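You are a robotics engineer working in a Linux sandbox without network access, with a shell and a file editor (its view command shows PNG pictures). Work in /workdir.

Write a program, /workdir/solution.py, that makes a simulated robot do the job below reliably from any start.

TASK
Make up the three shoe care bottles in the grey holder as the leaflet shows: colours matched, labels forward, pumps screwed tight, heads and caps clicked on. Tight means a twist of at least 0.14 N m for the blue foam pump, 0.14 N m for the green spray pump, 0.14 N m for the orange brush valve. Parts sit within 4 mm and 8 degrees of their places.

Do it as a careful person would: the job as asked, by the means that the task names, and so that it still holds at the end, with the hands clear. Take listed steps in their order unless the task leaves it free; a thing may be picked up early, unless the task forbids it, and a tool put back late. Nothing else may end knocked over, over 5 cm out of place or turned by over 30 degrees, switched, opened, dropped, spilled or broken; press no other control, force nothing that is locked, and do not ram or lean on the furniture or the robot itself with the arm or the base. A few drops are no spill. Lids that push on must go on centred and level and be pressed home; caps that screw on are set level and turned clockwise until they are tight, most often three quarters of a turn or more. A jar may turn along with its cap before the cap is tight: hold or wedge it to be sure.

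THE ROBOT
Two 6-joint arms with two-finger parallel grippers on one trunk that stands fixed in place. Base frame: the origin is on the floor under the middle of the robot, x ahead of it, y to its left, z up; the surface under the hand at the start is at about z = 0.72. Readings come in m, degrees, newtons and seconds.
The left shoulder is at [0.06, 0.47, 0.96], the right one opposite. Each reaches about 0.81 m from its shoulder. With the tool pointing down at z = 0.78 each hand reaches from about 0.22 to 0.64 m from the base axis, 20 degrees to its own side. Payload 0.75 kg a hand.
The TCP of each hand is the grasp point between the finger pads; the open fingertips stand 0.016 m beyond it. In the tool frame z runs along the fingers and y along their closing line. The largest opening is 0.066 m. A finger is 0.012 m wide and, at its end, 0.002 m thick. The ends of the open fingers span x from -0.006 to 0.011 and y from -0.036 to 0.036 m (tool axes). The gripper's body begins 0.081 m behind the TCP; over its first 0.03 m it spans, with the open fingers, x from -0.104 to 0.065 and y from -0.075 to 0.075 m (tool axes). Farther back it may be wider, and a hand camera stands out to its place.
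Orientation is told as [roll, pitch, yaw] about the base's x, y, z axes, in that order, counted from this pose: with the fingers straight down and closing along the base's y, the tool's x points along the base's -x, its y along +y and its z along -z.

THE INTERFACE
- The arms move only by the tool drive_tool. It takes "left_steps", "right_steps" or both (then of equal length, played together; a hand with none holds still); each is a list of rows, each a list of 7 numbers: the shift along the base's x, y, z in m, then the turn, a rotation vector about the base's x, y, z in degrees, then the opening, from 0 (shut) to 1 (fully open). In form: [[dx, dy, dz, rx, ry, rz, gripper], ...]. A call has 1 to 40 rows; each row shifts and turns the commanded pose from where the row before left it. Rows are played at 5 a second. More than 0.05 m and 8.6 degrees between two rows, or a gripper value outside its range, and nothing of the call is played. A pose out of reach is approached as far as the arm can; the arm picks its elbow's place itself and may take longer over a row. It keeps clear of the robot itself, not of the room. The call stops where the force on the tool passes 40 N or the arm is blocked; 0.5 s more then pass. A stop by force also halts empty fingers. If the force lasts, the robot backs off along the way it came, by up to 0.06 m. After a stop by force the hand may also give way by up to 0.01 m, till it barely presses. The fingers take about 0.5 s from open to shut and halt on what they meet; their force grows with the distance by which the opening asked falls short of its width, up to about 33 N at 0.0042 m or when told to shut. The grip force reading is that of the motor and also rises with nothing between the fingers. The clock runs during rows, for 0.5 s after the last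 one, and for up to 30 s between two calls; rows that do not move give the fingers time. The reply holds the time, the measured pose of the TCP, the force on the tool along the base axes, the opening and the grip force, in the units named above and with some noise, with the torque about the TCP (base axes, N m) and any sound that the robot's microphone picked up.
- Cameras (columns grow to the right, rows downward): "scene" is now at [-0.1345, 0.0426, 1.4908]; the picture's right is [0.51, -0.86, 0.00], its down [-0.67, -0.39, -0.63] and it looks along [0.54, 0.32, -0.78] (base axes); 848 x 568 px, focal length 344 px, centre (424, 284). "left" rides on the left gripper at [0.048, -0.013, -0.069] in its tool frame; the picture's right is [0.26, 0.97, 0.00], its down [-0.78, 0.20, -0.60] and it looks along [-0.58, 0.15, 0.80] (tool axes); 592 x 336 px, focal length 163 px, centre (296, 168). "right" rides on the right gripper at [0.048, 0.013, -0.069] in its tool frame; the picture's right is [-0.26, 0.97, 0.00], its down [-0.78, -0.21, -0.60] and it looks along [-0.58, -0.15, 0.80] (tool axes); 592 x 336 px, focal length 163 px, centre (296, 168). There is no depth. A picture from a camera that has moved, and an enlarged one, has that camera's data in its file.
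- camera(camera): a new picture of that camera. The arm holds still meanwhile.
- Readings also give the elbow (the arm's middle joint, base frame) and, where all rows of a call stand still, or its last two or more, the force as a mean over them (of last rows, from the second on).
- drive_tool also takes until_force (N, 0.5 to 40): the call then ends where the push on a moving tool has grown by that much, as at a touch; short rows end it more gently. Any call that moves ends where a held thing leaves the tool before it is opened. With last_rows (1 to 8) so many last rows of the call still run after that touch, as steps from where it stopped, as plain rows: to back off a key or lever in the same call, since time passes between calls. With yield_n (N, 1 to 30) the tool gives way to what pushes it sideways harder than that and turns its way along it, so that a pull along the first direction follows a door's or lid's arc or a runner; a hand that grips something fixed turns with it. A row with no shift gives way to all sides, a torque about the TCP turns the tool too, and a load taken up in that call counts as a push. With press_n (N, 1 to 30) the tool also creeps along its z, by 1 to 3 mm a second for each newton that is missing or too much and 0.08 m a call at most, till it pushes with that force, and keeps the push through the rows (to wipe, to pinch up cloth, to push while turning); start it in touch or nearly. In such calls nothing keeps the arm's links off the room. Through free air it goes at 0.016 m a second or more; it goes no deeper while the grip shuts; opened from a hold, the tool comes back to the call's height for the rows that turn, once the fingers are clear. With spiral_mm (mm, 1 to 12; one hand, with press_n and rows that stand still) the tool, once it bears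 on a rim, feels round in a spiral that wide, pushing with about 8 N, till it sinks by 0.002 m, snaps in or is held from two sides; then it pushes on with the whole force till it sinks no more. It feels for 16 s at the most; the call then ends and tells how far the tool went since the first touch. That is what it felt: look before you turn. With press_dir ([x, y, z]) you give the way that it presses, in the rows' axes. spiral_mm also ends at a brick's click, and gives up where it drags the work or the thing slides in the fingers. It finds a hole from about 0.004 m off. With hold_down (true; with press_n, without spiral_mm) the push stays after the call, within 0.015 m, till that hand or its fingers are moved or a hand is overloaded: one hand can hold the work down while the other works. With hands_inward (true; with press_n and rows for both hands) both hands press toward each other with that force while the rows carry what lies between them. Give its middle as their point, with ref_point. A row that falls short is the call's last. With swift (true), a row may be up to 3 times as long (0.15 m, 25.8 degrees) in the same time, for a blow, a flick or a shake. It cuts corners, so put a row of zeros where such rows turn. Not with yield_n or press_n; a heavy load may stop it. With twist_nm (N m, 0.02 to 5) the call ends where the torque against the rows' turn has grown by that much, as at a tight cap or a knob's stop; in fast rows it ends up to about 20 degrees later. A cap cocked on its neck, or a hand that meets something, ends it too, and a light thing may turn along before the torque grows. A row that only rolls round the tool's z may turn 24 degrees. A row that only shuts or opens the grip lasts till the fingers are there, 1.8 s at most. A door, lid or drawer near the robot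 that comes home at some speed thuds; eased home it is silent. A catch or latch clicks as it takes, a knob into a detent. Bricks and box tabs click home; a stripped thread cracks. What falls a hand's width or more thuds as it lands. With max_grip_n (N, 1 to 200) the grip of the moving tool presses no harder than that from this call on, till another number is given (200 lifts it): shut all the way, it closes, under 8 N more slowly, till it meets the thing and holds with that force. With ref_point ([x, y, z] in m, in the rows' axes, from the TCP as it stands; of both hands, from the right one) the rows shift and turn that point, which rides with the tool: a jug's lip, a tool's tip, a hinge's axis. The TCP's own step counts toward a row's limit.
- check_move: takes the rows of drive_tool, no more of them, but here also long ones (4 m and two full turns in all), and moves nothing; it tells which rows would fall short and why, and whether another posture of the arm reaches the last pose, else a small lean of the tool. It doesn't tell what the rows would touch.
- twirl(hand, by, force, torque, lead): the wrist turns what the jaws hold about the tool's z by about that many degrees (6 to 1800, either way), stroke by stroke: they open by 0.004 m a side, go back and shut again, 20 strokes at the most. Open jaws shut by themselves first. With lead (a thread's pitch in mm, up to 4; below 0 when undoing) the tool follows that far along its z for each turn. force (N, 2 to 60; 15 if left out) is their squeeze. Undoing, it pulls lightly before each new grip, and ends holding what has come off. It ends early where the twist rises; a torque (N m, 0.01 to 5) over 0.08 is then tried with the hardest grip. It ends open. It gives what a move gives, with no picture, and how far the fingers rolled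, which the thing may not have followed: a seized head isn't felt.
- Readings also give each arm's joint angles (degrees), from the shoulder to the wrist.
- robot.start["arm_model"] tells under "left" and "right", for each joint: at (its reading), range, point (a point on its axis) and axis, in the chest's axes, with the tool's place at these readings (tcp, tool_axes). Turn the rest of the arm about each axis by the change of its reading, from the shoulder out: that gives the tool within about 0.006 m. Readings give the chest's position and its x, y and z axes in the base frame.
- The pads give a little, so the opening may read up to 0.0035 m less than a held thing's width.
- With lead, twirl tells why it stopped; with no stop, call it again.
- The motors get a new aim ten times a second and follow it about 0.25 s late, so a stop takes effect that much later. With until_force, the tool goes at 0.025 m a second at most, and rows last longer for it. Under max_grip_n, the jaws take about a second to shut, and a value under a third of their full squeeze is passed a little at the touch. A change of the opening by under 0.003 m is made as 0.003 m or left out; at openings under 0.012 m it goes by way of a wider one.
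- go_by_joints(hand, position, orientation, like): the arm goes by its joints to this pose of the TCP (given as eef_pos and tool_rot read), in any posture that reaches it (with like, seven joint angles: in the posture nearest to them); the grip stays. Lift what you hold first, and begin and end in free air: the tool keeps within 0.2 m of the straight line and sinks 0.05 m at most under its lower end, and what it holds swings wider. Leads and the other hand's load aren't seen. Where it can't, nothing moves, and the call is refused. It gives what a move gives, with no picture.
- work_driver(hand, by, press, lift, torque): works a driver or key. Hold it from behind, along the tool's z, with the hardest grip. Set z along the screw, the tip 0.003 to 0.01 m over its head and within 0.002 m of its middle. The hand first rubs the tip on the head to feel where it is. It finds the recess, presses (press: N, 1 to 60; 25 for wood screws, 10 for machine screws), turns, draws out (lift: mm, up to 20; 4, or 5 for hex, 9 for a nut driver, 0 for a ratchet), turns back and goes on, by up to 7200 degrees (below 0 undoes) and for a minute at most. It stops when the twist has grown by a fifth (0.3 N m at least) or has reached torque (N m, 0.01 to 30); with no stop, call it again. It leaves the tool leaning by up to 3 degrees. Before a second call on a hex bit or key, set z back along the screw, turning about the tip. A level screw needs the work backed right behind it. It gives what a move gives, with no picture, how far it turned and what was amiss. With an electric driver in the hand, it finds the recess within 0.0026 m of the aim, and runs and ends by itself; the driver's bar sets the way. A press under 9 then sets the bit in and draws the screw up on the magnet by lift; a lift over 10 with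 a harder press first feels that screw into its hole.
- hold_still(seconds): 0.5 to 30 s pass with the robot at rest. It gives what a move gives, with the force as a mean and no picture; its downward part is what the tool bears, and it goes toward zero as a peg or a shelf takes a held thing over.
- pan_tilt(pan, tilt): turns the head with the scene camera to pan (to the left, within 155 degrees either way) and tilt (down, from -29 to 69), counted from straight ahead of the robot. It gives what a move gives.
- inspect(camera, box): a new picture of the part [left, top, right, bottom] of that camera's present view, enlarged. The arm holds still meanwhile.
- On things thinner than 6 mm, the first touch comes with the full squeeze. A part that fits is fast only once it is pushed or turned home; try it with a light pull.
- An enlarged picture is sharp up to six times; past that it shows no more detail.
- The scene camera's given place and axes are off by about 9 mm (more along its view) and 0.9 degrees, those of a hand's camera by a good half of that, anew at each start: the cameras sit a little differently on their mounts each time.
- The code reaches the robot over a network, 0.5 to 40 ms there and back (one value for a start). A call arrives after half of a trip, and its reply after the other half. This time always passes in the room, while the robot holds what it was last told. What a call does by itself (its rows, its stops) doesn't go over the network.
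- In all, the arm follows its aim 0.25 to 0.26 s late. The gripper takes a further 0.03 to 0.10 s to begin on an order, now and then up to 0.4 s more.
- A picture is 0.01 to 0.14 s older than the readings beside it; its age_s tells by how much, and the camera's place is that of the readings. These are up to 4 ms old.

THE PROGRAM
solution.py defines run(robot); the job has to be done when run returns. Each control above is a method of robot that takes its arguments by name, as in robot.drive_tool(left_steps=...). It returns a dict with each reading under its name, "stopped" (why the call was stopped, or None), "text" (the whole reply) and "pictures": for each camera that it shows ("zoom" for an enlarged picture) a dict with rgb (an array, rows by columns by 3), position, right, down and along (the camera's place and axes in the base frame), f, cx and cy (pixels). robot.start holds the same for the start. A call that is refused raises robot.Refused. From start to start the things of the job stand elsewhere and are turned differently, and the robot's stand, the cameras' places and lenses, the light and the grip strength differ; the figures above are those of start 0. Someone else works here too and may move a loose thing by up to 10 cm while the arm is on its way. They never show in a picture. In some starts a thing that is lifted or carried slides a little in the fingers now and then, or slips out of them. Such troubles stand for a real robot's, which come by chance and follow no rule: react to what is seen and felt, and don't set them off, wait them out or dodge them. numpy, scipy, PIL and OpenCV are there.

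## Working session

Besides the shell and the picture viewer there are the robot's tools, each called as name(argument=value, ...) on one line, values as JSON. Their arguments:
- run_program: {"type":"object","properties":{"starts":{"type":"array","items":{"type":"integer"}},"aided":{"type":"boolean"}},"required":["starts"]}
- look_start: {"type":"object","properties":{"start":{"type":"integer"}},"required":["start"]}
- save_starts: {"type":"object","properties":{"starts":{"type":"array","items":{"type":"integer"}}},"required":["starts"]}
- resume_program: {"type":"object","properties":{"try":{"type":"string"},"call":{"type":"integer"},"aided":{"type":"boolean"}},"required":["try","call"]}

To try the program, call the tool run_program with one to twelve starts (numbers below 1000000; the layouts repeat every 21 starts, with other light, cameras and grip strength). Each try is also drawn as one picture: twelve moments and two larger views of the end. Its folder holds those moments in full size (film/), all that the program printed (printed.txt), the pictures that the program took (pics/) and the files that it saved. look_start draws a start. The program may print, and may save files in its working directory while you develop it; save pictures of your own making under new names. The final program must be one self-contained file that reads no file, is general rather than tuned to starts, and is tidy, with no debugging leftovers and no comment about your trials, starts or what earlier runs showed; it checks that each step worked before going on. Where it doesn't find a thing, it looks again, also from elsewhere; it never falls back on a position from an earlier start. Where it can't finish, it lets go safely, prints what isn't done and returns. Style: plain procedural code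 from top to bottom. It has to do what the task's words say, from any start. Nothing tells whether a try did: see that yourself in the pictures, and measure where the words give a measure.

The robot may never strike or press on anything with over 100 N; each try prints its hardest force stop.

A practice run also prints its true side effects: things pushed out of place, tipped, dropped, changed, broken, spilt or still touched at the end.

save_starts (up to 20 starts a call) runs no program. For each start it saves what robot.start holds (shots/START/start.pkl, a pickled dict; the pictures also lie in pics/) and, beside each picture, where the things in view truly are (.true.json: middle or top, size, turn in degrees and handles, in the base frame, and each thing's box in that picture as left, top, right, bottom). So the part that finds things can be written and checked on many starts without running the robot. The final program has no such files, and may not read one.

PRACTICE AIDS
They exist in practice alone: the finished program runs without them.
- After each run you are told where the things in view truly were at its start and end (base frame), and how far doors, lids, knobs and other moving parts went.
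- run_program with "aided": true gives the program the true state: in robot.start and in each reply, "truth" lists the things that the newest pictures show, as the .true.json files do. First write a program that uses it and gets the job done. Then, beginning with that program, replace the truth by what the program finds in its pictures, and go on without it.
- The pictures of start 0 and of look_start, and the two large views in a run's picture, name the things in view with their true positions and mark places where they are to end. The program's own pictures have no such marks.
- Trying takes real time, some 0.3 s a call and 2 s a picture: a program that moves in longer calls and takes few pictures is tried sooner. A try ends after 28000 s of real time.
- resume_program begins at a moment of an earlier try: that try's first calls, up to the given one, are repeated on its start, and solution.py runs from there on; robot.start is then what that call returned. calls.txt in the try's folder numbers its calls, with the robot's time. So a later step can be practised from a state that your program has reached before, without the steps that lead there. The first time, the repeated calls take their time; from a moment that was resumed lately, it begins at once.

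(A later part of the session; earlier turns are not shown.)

```bash
cd /workdir; cat /tmp/bash_jobs.1000/cd2ad6cd2e01/stdout | tail -30; cat /tmp/bash_jobs.1000/cd2ad6cd2e01/stderr | tail; echo ---; cat a.out; echo ---; cat b.out; wc -l src/*.py
```

```text
026_start16 lay 16 18s bP[3 -1 -3] 1deg 0.99/143
026_start17 lay 17 16s bP none
026_start18 lay 18 16s gP[2 -1 -3] 3deg 0.85/188
026_start19 lay 19 16s bB[50 1 -0] 0deg 0.93/323 gB[50 0 0] 0deg 1.00/461 oB[51 0 0] 0deg 0.94/202 bP[50 -0 1] 0deg 0.95/263 gP[50 -0 1] 0deg 0.89/524 oP[49 -0 1] 0deg 0.96/647 bH[50 0 -0] 0deg 0.85/105 gH[50 -0 -0] 0deg 1.00/181 oH[49 1 0] 0deg 1.00/96 bC[50 -1 -0] 0deg 1.00/105 gC[49 -1 0] 0deg 1.00/140 oC[50 0 0] 0deg 1.00/108
026_start21 lay 0 25s bP[-1 -1 1] 157deg 0.64/134
026_start22 lay 1 20s
028_start20 lay 20 19s bP=[-107 -308 18][-0.9 -0.43 0] 0.71/300 gP=[-1 -71 46][0.13 0.99 -0.02] 0.84/439 oP=[-173 -291 18][0.66 0.75 0] 0.82/243
028_start23 lay 2 17s bP[-13 -4 14] 3deg 0.99/212
028_start24 lay 3 29s
028_start25 lay 4 17s bP[-4 1 6] 18deg 0.80/93
028_start26 lay 5 17s oP[-7 1 8] 2deg 0.97/320
028_start27 lay 6 22s gP none
runs/028_start28 no scene
028_start29 lay 8 21s
028_start30 lay 9 20s
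028_start31 lay 10 16s
028_start32 lay 11 20s oP[-5 0 3] 1deg 0.94/398 gH[-3 -3 0] 0deg 1.00/110
028_start33 lay 12 18s bP[4 0 -4] 1deg 0.86/215
029_start34 lay 13 16s
029_start35 lay 14 15s
029_start36 lay 15 19s bP[-7 -0 8] 2deg 0.98/230
029_start37 lay 16 16s
029_start38 lay 17 15s bP none
029_start39 lay 18 18s gP[2 -1 -3] 3deg 0.85/190
029_start40 lay 19 15s bB[50 1 -0] 0deg 0.93/231 gB[50 1 0] 0deg 1.00/417 oB[51 1 0] 0deg 0.92/145 bP[50 -1 1] 0deg 0.95/241 gP[50 -0 1] 0deg 0.91/418 oP[49 -0 1] 1deg 0.96/640 bH[50 0 -0] 0deg 0.89/70 gH[50 -0 -0] 0deg 1.00/96 oH[49 0 0] 0deg 1.00/96 bC[50 -1 -0] 0deg 1.00/104 gC[49 -1 0] 0deg 1.00/140 oC[50 0 0] 0deg 1.00/84
029_start41 lay 20 15s bP=[-107 -307 18][-0.9 -0.43 0] 0.74/296 gP=[-3 -71 47][0.12 0.99 -0] 0.92/421 oP=[-173 -291 18][0.66 0.75 0] 0.91/233
029_start42 lay 0 16s bP[-4 -1 4] 2deg 1.00/327
029_start43 lay 1 19s
029_start44 lay 2 15s bP[-12 -2 17] 26deg 0.71/181
029_start45 lay 3 22s
---
025_start0 lay 0 15s bP[-4 -2 4] 2deg 1.00/325
025_start1 lay 1 19s
025_start2 lay 2 22s bP[-17 -5 19] 4deg 0.95/225 oP[-3 -1 3] 1deg 0.92/304
025_start3 lay 3 17s oP[-9 2 11] 15deg 0.80/509
025_start4 lay 4 17s
025_start5 lay 5 20s
025_start6 lay 6 21s gP none oP[-13 -2 12] 10deg 0.75/295
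025_start7 lay 7 24s
025_start8 lay 8 17s
025_start9 lay 9 17s
026_start10 lay 10 18s
026_start11 lay 11 20s gP[2 -2 -5] 1deg 0.99/232 oP[-7 1 7] 2deg 0.95/349
026_start12 lay 12 18s bP[3 1 -3] 2deg 0.92/224
026_start13 lay 13 16s gP[-2 1 4] 2deg 0.97/185
026_start14 lay 14 15s bP[-15 3 17] 17deg 0.80/522 gP[2 0 -5] 0deg 0.96/257
026_start15 lay 15 18s bP[-6 -0 6] 1deg 0.95/202
026_start16 lay 16 18s bP[3 -1 -3] 1deg 0.99/143
026_start17 lay 17 16s bP none
026_start18 lay 18 16s gP[2 -1 -3] 3deg 0.85/188
026_start19 lay 19 16s bB[50 1 -0] 0deg 0.93/323 gB[50 0 0] 0deg 1.00/461 oB[51 0 0] 0deg 0.94/202 bP[50 -0 1] 0deg 0.95/263 gP[50 -0 1] 0deg 0.89/524 oP[49 -0 1] 0deg 0.96/647 bH[50 0 -0] 0deg 0.85/105 gH[50 -0 -0] 0deg 1.00/181 oH[49 1 0] 0deg 1.00/96 bC[50 -1 -0] 0deg 1.00/105 gC[49 -1 0] 0deg 1.00/140 oC[50 0 0] 0deg 1.00/108
026_start21 lay 0 25s bP[-1 -1 1] 157deg 0.64/134
026_start22 lay 1 20s
---
028_start20 lay 20 19s bP=[-107 -308 18][-0.9 -0.43 0] 0.71/300 gP=[-1 -71 46][0.13 0.99 -0.02] 0.84/439 oP=[-173 -291 18][0.66 0.75 0] 0.82/243
028_start23 lay 2 17s bP[-13 -4 14] 3deg 0.99/212
028_start24 lay 3 29s
028_start25 lay 4 17s bP[-4 1 6] 18deg 0.80/93
028_start26 lay 5 17s oP[-7 1 8] 2deg 0.97/320
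028_start27 lay 6 22s gP none
runs/028_start28 no scene
028_start29 lay 8 21s
028_start30 lay 9 20s
028_start31 lay 10 16s
028_start32 lay 11 20s oP[-5 0 3] 1deg 0.94/398 gH[-3 -3 0] 0deg 1.00/110
028_start33 lay 12 18s bP[4 0 -4] 1deg 0.86/215
029_start34 lay 13 16s
029_start35 lay 14 15s
029_start36 lay 15 19s bP[-7 -0 8] 2deg 0.98/230
029_start37 lay 16 16s
029_start38 lay 17 15s bP none
029_start39 lay 18 18s gP[2 -1 -3] 3deg 0.85/190
029_start40 lay 19 15s bB[50 1 -0] 0deg 0.93/231 gB[50 1 0] 0deg 1.00/417 oB[51 1 0] 0deg 0.92/145 bP[50 -1 1] 0deg 0.95/241 gP[50 -0 1] 0deg 0.91/418 oP[49 -0 1] 1deg 0.96/640 bH[50 0 -0] 0deg 0.89/70 gH[50 -0 -0] 0deg 1.00/96 oH[49 0 0] 0deg 1.00/96 bC[50 -1 -0] 0deg 1.00/104 gC[49 -1 0] 0deg 1.00/140 oC[50 0 0] 0deg 1.00/84
029_start41 lay 20 15s bP=[-107 -307 18][-0.9 -0.43 0] 0.74/296 gP=[-3 -71 47][0.12 0.99 -0] 0.92/421 oP=[-173 -291 18][0.66 0.75 0] 0.91/233
029_start42 lay 0 16s bP[-4 -1 4] 2deg 1.00/327
029_start43 lay 1 19s
029_start44 lay 2 15s bP[-12 -2 17] 26deg 0.71/181
029_start45 lay 3 22s
   105 src/a_base.py
   109 src/b_shapes.py
   288 src/c_vision.py
   256 src/d_arms.py
   376 src/e_look.py
   575 src/f_plan.py
   188 src/g_move.py
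   406 src/h_handle.py
   116 src/i_job.py
  2419 total
```

```bash
cd /workdir; cat src/h_handle.py
```

```text
# ---------------------------------------------------------------- watching

def watch_places(cell, worker, part, points, tools):
    """Joint angles at which the idle hand's camera sees the points from the side, clear of the working hand at these poses."""
    arm, count, draw = other_arm(cell, worker), 8000, cell.random.uniform
    bearing, dip, distance = draw(-np.pi, np.pi, count), draw(5 * DEG, 55 * DEG, count), draw(0.2, 0.55, count)
    axes = about(2, bearing) @ about(1, np.pi / 2 + dip)
    askew = about(2, draw(-np.pi, np.pi, count)) @ about(0, draw(-0.45, 0.3, count)) @ about(1, draw(-0.3, 0.3, count))
    cameras = frame(points.mean(0) - axes[..., 2] * distance[:, None], axes @ askew)
    posts = cameras @ inverse(true_mount(arm))
    q = joints_to_reach(arm, posts)
    own = heading(points.mean(0) - (worker.tool @ true_mount(worker))[:3, 3])
    worth = (0.25 + np.abs(np.sin(bearing - own))) * np.cos(dip) / (0.25 + distance) * (1 - 0.06 * np.abs(q - arm.q).max(1))
    usable = np.flatnonzero((posture_room(arm, q) > 6 * DEG) & (posts[:, 2, 3] > 0.84) & (posts[:, 2, 2] < 0.1))
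    order = usable[np.argsort(-worth[usable])][:300]
    hand = hand_shape(worker.side, FULL_OPENING, 30)
    keep_off = obstacles(cell) + limb_bodies(worker) + [Record(pose=tool, solids=hand) for tool in [worker.tool, *tools]]
    screens = obstacles(cell, part, parent_of(cell, part)) + [hand_body(worker)] + limb_bodies(worker)
    options = []
    for k in order[hand_clearance(arm, posts[order], FULL_OPENING, keep_off, 0.8) > 0.9 * FAR][::3][:50]:
        lens = Record(**{**vars(arm.lens), "pose": cameras[k], "screens": [finger_body(posts[k], FULL_OPENING)]})
        options.append((worth[k] * clear_sight(lens, points, screens).mean() ** 2, k))
    log("watch", len(usable), *[np.array([w, int(bearing[k] / DEG), int(dip[k] / DEG), distance[k]]) for w, k in sorted(options)[::-1][:2]], "own", int(own / DEG))  #DBG
    return [q[k] for _, k in sorted(options)[::-1][:6]]


def post_watcher(cell, worker, part, points, tool):
    """Brings the idle hand to where it can watch the points while the other works its way to a pose and back."""
    arm = other_arm(cell, worker)
    for goal in watch_places(cell, worker, part, points, [tool, tool @ frame((0, 0, -BACK_OFF))]):
        if plan_path(cell, arm, goal, FULL_OPENING, persist=False) is not None:
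            travel(cell, arm, goal, FULL_OPENING, alone=False)
            refine(cell, [take_view(cell, arm)])
            return


def look_at(cell, part, worker, points=None):
    """Fits a part anew, seen from the working hand and from each other camera that has it in sight.

    Given points, the working hand's view too is enlarged, round them and the part. Returns whether
    the part shows where it is now thought to be.
    """
    shell = carry(part.pose, hull_points(part)[::3])
    framed = shell if points is None else np.vstack([points, shell])
    framed = framed.mean(0) + 1.25 * (framed - framed.mean(0))
    views = [take_view(cell, worker, None if points is None else framed)]
    for arm in (other_arm(cell, worker), None):
        near = arm is None or np.linalg.norm(arm.tool[:3, 3] - core(part)) < 0.6
        if near and clear_sight(lens_now(cell, arm), shell, obstacles(cell, part)).mean() > 0.25:
            views.append(take_view(cell, arm, framed))
    return refine(cell, views, [part]) and (part.share > 0.45 or part.expected < 20)


def look_closer(cell, part):
    """Brings a hand over a part to look at it."""
    points = carry(part.pose, hull_points(part)[::9])
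    arm, goal = viewpoint(cell, points, UP)
    travel(cell, arm, goal, FULL_OPENING)
    if not look_at(cell, part, arm, points):
        part.pose = None


def check_bench(cell):
    """Makes sure that the last views showed the parts on the table where they were."""
    for part in cell.parts:
        if flat_on_table(part) and part.expected > 60 and part.share < 0.15 and part.troubles < 2:
            part.pose, part.troubles = None, part.troubles + 1
            raise Trouble(f"the {part.name} is not where it was")


# ---------------------------------------------------------------- taking and putting down

def tool_for(arm, pose, like=None):
    """The tool pose that gives the load this pose; a round load is turned to keep the tool like another pose."""
    turns = np.arange(0, 360, 360 if arm.load.kind == "bottle" else 0.25) * DEG
    tools = pose @ frame(axes=about(2, turns)) @ inverse(arm.in_hand)
    return tools[np.einsum("nij,ij->n", tools[:, :3, :3], (arm.tool if like is None else like)[:3, :3]).argmax()]


def way_room(cell, arm, part, tools, opening):
    """How far the hand keeps from everything but the part at these poses; below 0 if it cannot reach them."""
    if posture_room(arm, joints_to_reach(arm, tools)).min() < 0:
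        return -1.0
    return hand_clearance(arm, tools, opening, obstacles(cell, part), TABLE_Z - 3 * MM, 0.15).min()


def best_opening(cell, arm, part, tools, width):
    """The opening that shares the room best between a part and what stands round it."""
    openings = np.minimum(width + np.arange(4, 21, 1.5) * MM, FULL_OPENING)
    rooms = np.array([(way_room(cell, arm, part, tools, opening),
                       1.5 * hand_clearance(arm, tools, opening, [part], 0, 0).min() - 1 * MM) for opening in openings])
    return openings[np.exp(-rooms.clip(-0.02) / (2 * MM)).sum(1).argmin()]


def check_approach(cell, plan, tools_at, opening, room):
    """Looks at the part that the hand is coming for, and makes sure that the plan still holds."""
    part = plan.part
    if not look_at(cell, part, plan.arm):
        part.pose = None
        raise Trouble(f"the {part.name} is not where it was")
    check_bench(cell)
    now = way_room(cell, plan.arm, part, tools_at(np.arange(4) * 0.015), opening)
    log("room", round(room / MM, 1), round(now / MM, 1), "opening", round(opening / MM, 1))  #DBG
    if now < min(room - (1 + part.troubles) * MM, 1.5 * MM):
        raise Trouble(f"there is less room round the {part.name} than it seemed")


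def grasp(cell, plan):
    """Closes the fingers on a part as planned."""
    arm, part = plan.arm, plan.part

    def tools_at(back):
        return part.pose @ plan.hold @ frame(np.multiply.outer(back, plan.way))

    part.failed.append(tools_at(0))
    opening = best_opening(cell, arm, part, tools_at(np.arange(4) * 0.015), plan.width)
    room = way_room(cell, arm, part, tools_at(np.arange(4) * 0.015), opening)
    travel(cell, arm, joints_to_reach(arm, tools_at(BACK_OFF)), opening)
    if not flat_on_table(part):
        post_watcher(cell, arm, part, carry(part.pose, hull_points(part)[::5]), tools_at(0))
    check_approach(cell, plan, tools_at, opening, room)
    way_back = tools_at(BACK_OFF)
    near = (22 * MM - carry(inverse(plan.hold), part.skin)[:, 2].min()).clip(0.015, 0.05)
    try:
        move_straight(cell, arm, tools_at(near))
        check_approach(cell, plan, tools_at, opening, room)
        settle(cell, arm, tools_at(near), PAD, 1.2 * MM, 0.35, 4)
        part.handled = True
        stopped = move_straight(cell, arm, tools_at(0), 0.007, free=False, until_force=22)
        short = np.linalg.norm(carry(arm.tool, PAD) - carry(tools_at(0), PAD))
        if stopped or short > 7 * MM or not settle(cell, arm, tools_at(0), PAD, min(1 + 0.4 * part.troubles, 2) * MM):
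            raise Trouble(f"the fingers met something at the {part.name}")
        log("at grip", tw(twist_between(tools_at(0), arm.tool)))  #DBG
        set_opening(cell, arm, 0, max_grip_n=200)
        if not plan.width - 5 * MM < arm.width < plan.width + 2.5 * MM:
            set_opening(cell, arm, opening)
            raise Trouble(f"the fingers missed the {part.name}")
    except Trouble:
        move_straight(cell, arm, way_back, free=False)
        raise
    arm.load, arm.in_hand, arm.grip_width = part, gripped(part, inverse(arm.tool) @ part.pose), arm.width


def take(cell, plan):
    """Takes a part as planned and lifts it free; a part that does not come along is let go where it was."""
    arm, part = plan.arm, plan.part
    grasp(cell, plan)
    down, lift = arm.tool, max(lift_for(part, obstacles(cell, part)), 0.04) * UP if plan.lift is None else plan.lift
    stopped = move_straight(cell, arm, shifted(down, lift), free=False)
    seen = look_at(cell, part, arm)
    log("in hand", tw(twist_between(inverse(plan.hold), arm.in_hand)), part.share, part.expected)  #DBG
    compare(cell, "lifted", [part])  #DBG
    if stopped or not (seen or arm.grip_width > THIN):
        move_straight(cell, arm, shifted(down, 2 * MM * UP), 0.007, free=False)
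        let_go(cell, arm)
        raise Trouble(f"the {part.name} did not come free")
    part.failed.pop()


def hover(cell, arm, pose, height, like, points):
    """Carries the load to a height above a pose, with the other hand watching it and the points there."""
    part = arm.load
    travel(cell, arm, joints_to_reach(arm, tool_for(arm, shifted(pose, height * UP), like)))
    post_watcher(cell, arm, part, points, tool_for(arm, pose))
    look_at(cell, part, arm, points)
    compare(cell, "hover", [part])  #DBG


def let_go(cell, arm):
    """Lets the arm's push go, opens the fingers and draws the hand back."""
    part = arm.load
    push_down(cell, arm, arm.q, 0)
    opening = best_opening(cell, arm, part, arm.tool @ frame(np.outer(np.arange(4) * 0.015, -UP)), arm.width + 1.5 * MM)
    arm.load = None
    set_opening(cell, arm, opening)
    move_straight(cell, arm, arm.tool @ frame((0, 0, -BACK_OFF)), free=False)


def push_down(cell, arm, q, force):
    """Aims the joints beyond the angles q by as much as makes the load bear straight down with a force."""
    chain = links(arm, q)
    torques = joint_loads(chain, carry(chain.tool, arm.in_hand[:3, 3]), -force * UP)
    middle, band = dead_band(arm, q)
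    aim = middle + torques / STIFFNESS + band * np.clip(torques / 0.3, -1, 1)
    return play(cell, arm, np.array([(arm.aim + aim) / 2, aim, aim, aim]))


def put_down(cell, plan):
    """Sets the load down on the table."""
    arm, part = plan.arm, plan.arm.load
    hover(cell, arm, plan.pose, 0.03, plan.tool, carry(plan.pose, hull_points(part)[::5]))
    check_bench(cell)
    move_straight(cell, arm, tool_for(arm, shifted(plan.pose, 10 * MM * UP)))
    look_at(cell, part, arm, carry(plan.pose, hull_points(part)[::5]))
    move_straight(cell, arm, tool_for(arm, shifted(plan.pose, -2.5 * MM * UP)), 0.005, free=False)
    log("put down", tw(twist_between(plan.pose, part.pose))[:3], round(angle_between(plan.pose[:3, 2], part.pose[:3, 2]) / DEG, 1))  #DBG
    let_go(cell, arm)
    part.pose = at_rest(part, part.pose)
    if not look_at(cell, part, arm):
        part.pose = None
    compare(cell, "put", [part])  #DBG


# ---------------------------------------------------------------- fitting parts
# The stages on each kind's way to its seat, in mm above it: the height at which it is lined up, how
# closely, the place on its axis that counts, the height to which it is lowered, and the one that it must pass.
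STAGES = dict(bottle=[(37, 0.7, 0, 26, 29.5), (26, None, 0, -3, 2)], pump=[(84, 2.5, -64, 68, 73), (16, 0.9, 0, 2, 8.5)],
              head=[(15, 0.7, 0, 3, 10.6)], cap=[(36, 1.8, 0, 13, 17), (11.5, 0.8, 0, -1, 6.5)])
SEATED_BELOW = dict(bottle=3.5 * MM, pump=9.5 * MM, head=11 * MM, cap=7 * MM)
MOUTH = dict(bottle=(21, 33, 46), pump=(18, -3, 21), head=(18, -28, 22), cap=(18, -8, 42))
PITCH = 3 * MM
COLLAR = GRIP_PLACES["pump"][0][1] * MM


def mouth_of(cell, part):
    """Points round the place where a part meets its seat."""
    half, low, high = MOUTH[part.kind]
    return carry(seat_of(cell, part), corners((0, 0, (low + high) / 2), (half, half, (high - low) / 2)) * MM)


def off_seat(cell, part, end=0.0):
    """How far a place on a part's axis is beside and above its place on the seat, and how far the part leans."""
    local = inverse(seat_of(cell, part)) @ part.pose
    miss = carry(local, end * UP) - end * UP
    return Record(beside=np.hypot(*miss[:2]), above=miss[2], lean=angle_between(local[:3, 2], UP), turn=heading(local[:3, 0]))


def judge(cell, part):
    """Notes from where a part is whether it rests on its seat, and whether it is fitted there."""
    off = off_seat(cell, part)
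    forward = part.kind != "bottle" or (part.oriented and abs(off.turn) < 6 * DEG)
    leeway = 2.5 if part.fastened and part.kind != "bottle" else 1
    part.seated = forward and max(off.beside / (3 * MM), off.lean / (6 * DEG)) < leeway and abs(off.above) < SEATED_BELOW[part.kind]
    part.fastened = part.seated and (part.fastened or part.kind == "bottle")
    part.fitted = part.fastened and off.above < (2.5 if part.kind == "pump" else 3.5) * MM
    part.proud = max(off.above, 0) * (part.kind == "head")


def line_up(cell, arm, above, within, end):
    """Brings the load to a height above its seat, with a place on its axis plumb over it. Returns whether it could."""
    part = arm.load
    for attempt in range(6):
        goal = tool_for(arm, seat_of(cell, part, above))
        if way_room(cell, arm, part, np.array([goal, tool_for(arm, seat_of(cell, part))]), arm.width) < -1 * MM:
            return False
        miss = twist_between(arm.tool, goal)
        if np.linalg.norm(miss[:3]) > 4 * MM or np.linalg.norm(miss[3:]) > 2 * DEG:
            move_straight(cell, arm, goal, 0.007)
        settle(cell, arm, goal, carry(arm.in_hand, end * UP), 0.7 * within, 0.3)
        seen, off = look_at(cell, part, arm, mouth_of(cell, part)), off_seat(cell, part, end)
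        log("line up", round(off.beside / MM, 2), round(off.above / MM, 1), round(off.lean / DEG, 2), seen)  #DBG
        if seen and off.beside < within * (1 + 0.15 * attempt) and off.lean < (1.8 + 0.2 * attempt) * DEG:
            return True
    return False


def lower_into_seat(cell, arm):
    """Takes the load through its stages. Returns whether it went all the way.

    A head or a cap that has gone down counts as there even unseen, since lifting it would lift the bottle.
    """
    part = arm.load
    for above, within, end, down_to, past in STAGES[part.kind]:
        if within and not line_up(cell, arm, above * MM, within * MM, end * MM):
            return False
        compare(cell, "lined", [part])  #DBG
        move_straight(cell, arm, tool_for(arm, seat_of(cell, part, down_to * MM)), 0.004, free=False)
        seen, off = look_at(cell, part, arm, mouth_of(cell, part)), off_seat(cell, part)
        log("lowered", down_to, round(off.beside / MM, 2), round(off.above / MM, 1), round(off.lean / DEG, 2), seen)  #DBG
        if not (seen or part.kind in KINDS[2:]) or off.above > past * MM or off.lean > 7 * DEG:
            return False
    return True


def press_home(cell, arm):
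    """Pushes a head or a cap down, harder and harder till it is heard to snap on, and then once more."""
    part = arm.load

    def push(force):
        level = seat_of(cell, part, np.clip(off_seat(cell, part).above, 0, SEATED_BELOW[part.kind]))
        push_down(cell, arm, joints_to_reach(arm, tool_for(arm, level)), force)
        log("press", force, round(off_seat(cell, part).beside / MM, 2), round(off_seat(cell, part).above / MM, 1), cell.snapped)  #DBG

    for force in range(4, 19, 2):
        push(force)
        if cell.snapped:
            push(min(force + 3, 10))
            return True
    return False


def plan_stroke(cell, pump):
    """The arm, and its holds on the collar 4 degrees apart, for the best clockwise stroke."""
    bodies, best = obstacles(cell, pump, parent_of(cell, pump)), Record(merit=0)
    headings = -np.arange(0, 720, 4) * DEG
    for arm, lean in itertools.product(cell.arms, np.array([0, 10, -10, 15, -15, 20, -20, 25, -25, 30, -30, 35, 40, 50]) * DEG):
        holds = tool_pose(11 * MM * UP, headings, lean) @ frame(-PAD)
        tools = frame(pump.pose[:3, 3]) @ holds
        q = joints_to_reach(arm, np.stack([tools, tools @ frame((0, 0, -BACK_OFF))]))
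        good = (posture_room(arm, q).min(0) > 4 * DEG) & np.r_[True, np.abs(np.diff(q[0], axis=0)).max(1) < 9 * DEG]
        if good.sum() * 4 > best.merit:
            good[good] = hand_clearance(arm, tools[good], COLLAR + 10 * MM, bodies) > 4 * MM
        run = max(np.split(np.arange(len(good)), np.flatnonzero(~good)), key=len)[1:]
        run = run[max(len(run) - 46, 0) // 2:][:46]
        merit = 4 * len(run) * np.cos(lean) ** 4
        if merit > best.merit:
            best = Record(merit=merit, arm=arm, holds=holds[run])
    if best.merit < 15:
        raise Trouble(f"there is no room to turn the {pump.name}")
    return best


def wring(cell, arm, pump, path):
    """Turns on step by step, and tells whether the collar resists with well over the twist that is asked."""
    twists = []
    for q in path:
        play(cell, arm, np.tile(led_aims(arm, q[None])[0], (3, 1)))
        twists.append((arm.torque + np.cross(arm.tool[:3, 3] - core(pump), arm.force))[2])
        if np.sum(np.array(twists) > 0.24) > 1:
            break
    log("wring", np.array(twists))  #DBG
    return np.sum(np.array(twists) > 0.19) > 1


def screw_tight(cell, pump):
    """Turns a pump that rests on its bottle, stroke by stroke, till it is down and tight."""
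    stroke = plan_stroke(cell, pump)
    arm, resisted, turned = stroke.arm, False, 0.0
    log("STROKE", arm.name, len(stroke.holds) * 4, round(stroke.merit))  #DBG
    start = frame(pump.pose[:3, 3]) @ stroke.holds[0] @ frame((0, 0, -BACK_OFF))
    travel(cell, arm, joints_to_reach(arm, start), COLLAR + 10 * MM)
    look_at(cell, pump, arm)
    rest = np.clip(off_seat(cell, pump).above, 0, 2 * PITCH)
    move_straight(cell, arm, frame(seat_of(cell, pump, rest)[:3, 3]) @ stroke.holds[0], free=False)
    for _ in range(30):
        pump.pose = seat_of(cell, pump, max(rest - PITCH * turned / 360, 0))
        tools = frame(pump.pose[:3, 3]) @ stroke.holds
        settle(cell, arm, tools[0], PAD, 1.1 * MM, 0.5)
        set_opening(cell, arm, 0, max_grip_n=28)
        gripping = abs(arm.width - COLLAR) < 4 * MM
        path = joints_to_reach(arm, shifted(tools, np.outer(np.linspace(0, -1.2 * MM, len(tools)), UP)))
        doubt = gripping and (resisted or turned > 800)
        tight = doubt and wring(cell, arm, pump, path[1:7])
        if gripping and not tight:
            aims = led_aims(arm, path[min(7 if doubt else 1, len(path) - 1):])[0]
            resisted = play(cell, arm, np.vstack([aims, aims[-1], aims[-1]]), twist_nm=0.2) is not None
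        reached = np.abs(path - arm.q).sum(1).argmin()
        turned += 4 * reached
        log("stroke", 4 * reached, turned, resisted, tight, round(arm.width / MM, 1))  #DBG
        set_opening(cell, arm, COLLAR + 10 * MM)
        if tight or not gripping or turned > 1500:
            break
        follow(cell, arm, joints_to_reach(arm, np.vstack([tools[reached::-2], tools[:1]])))
    move_straight(cell, arm, arm.tool @ frame((0, 0, -BACK_OFF)), free=False)
    seen = look_at(cell, pump, arm, mouth_of(cell, pump))
    log("screwed", seen, round(off_seat(cell, pump).above / MM, 1))  #DBG
    compare(cell, "screwed", [pump])  #DBG
    pump.fastened = tight
    if seen:
        judge(cell, pump)
    if not pump.fitted:
        raise Trouble(f"the {pump.name} did not screw down tight")


def leave_on_seat(cell, arm):
    """Lets go of a part that is on its seat, and looks whether it sits."""
    part = arm.load
    above = np.clip(off_seat(cell, part).above, 0, SEATED_BELOW[part.kind])
    let_go(cell, arm)
    part.pose = seat_of(cell, part, above)
    seen = look_at(cell, part, arm, mouth_of(cell, part))
    off = off_seat(cell, part); log("SEATED", part.name, seen, round(part.share, 2), round(off.beside / MM, 2), round(off.above / MM, 1), round(off.lean / DEG, 2))  #DBG
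    compare(cell, "placed", [part])  #DBG
    if seen:
        judge(cell, part)
    if not seen or not (part.seated if part.kind == "pump" else part.fitted):
        raise Trouble(f"the {part.name} does not sit right")


def fit_part(cell, plan):
    """Puts the load on its seat, and presses it on if it snaps."""
    arm, part = plan.arm, plan.part
    part.failed.append(plan.tool)
    hover(cell, arm, seat_of(cell, part), RISE[part.kind], plan.tool, mouth_of(cell, part))
    checkpoint(cell, "hover " + part.name)  #DBG
    cell.snapped = False
    for attempt in itertools.count():
        if lower_into_seat(cell, arm):
            break
        move_straight(cell, arm, shifted(arm.tool, max(RISE[part.kind] - off_seat(cell, part).above, 0.005) * UP), free=False)
        if not look_at(cell, part, arm, mouth_of(cell, part)) or attempt == 3:
            raise Trouble(f"the {part.name} would not go home")
    part.fastened = part.kind in KINDS[2:] and press_home(cell, arm)
    leave_on_seat(cell, arm)


def press_again(cell, part):
    """Presses on a head or a cap that rests on its seat. One that takes the hardest push in silence is on already."""
    plan = plan_press(cell, part)
    grasp(cell, plan)
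    cell.snapped = False
    press_home(cell, plan.arm)
    part.fastened = True
    leave_on_seat(cell, plan.arm)
```

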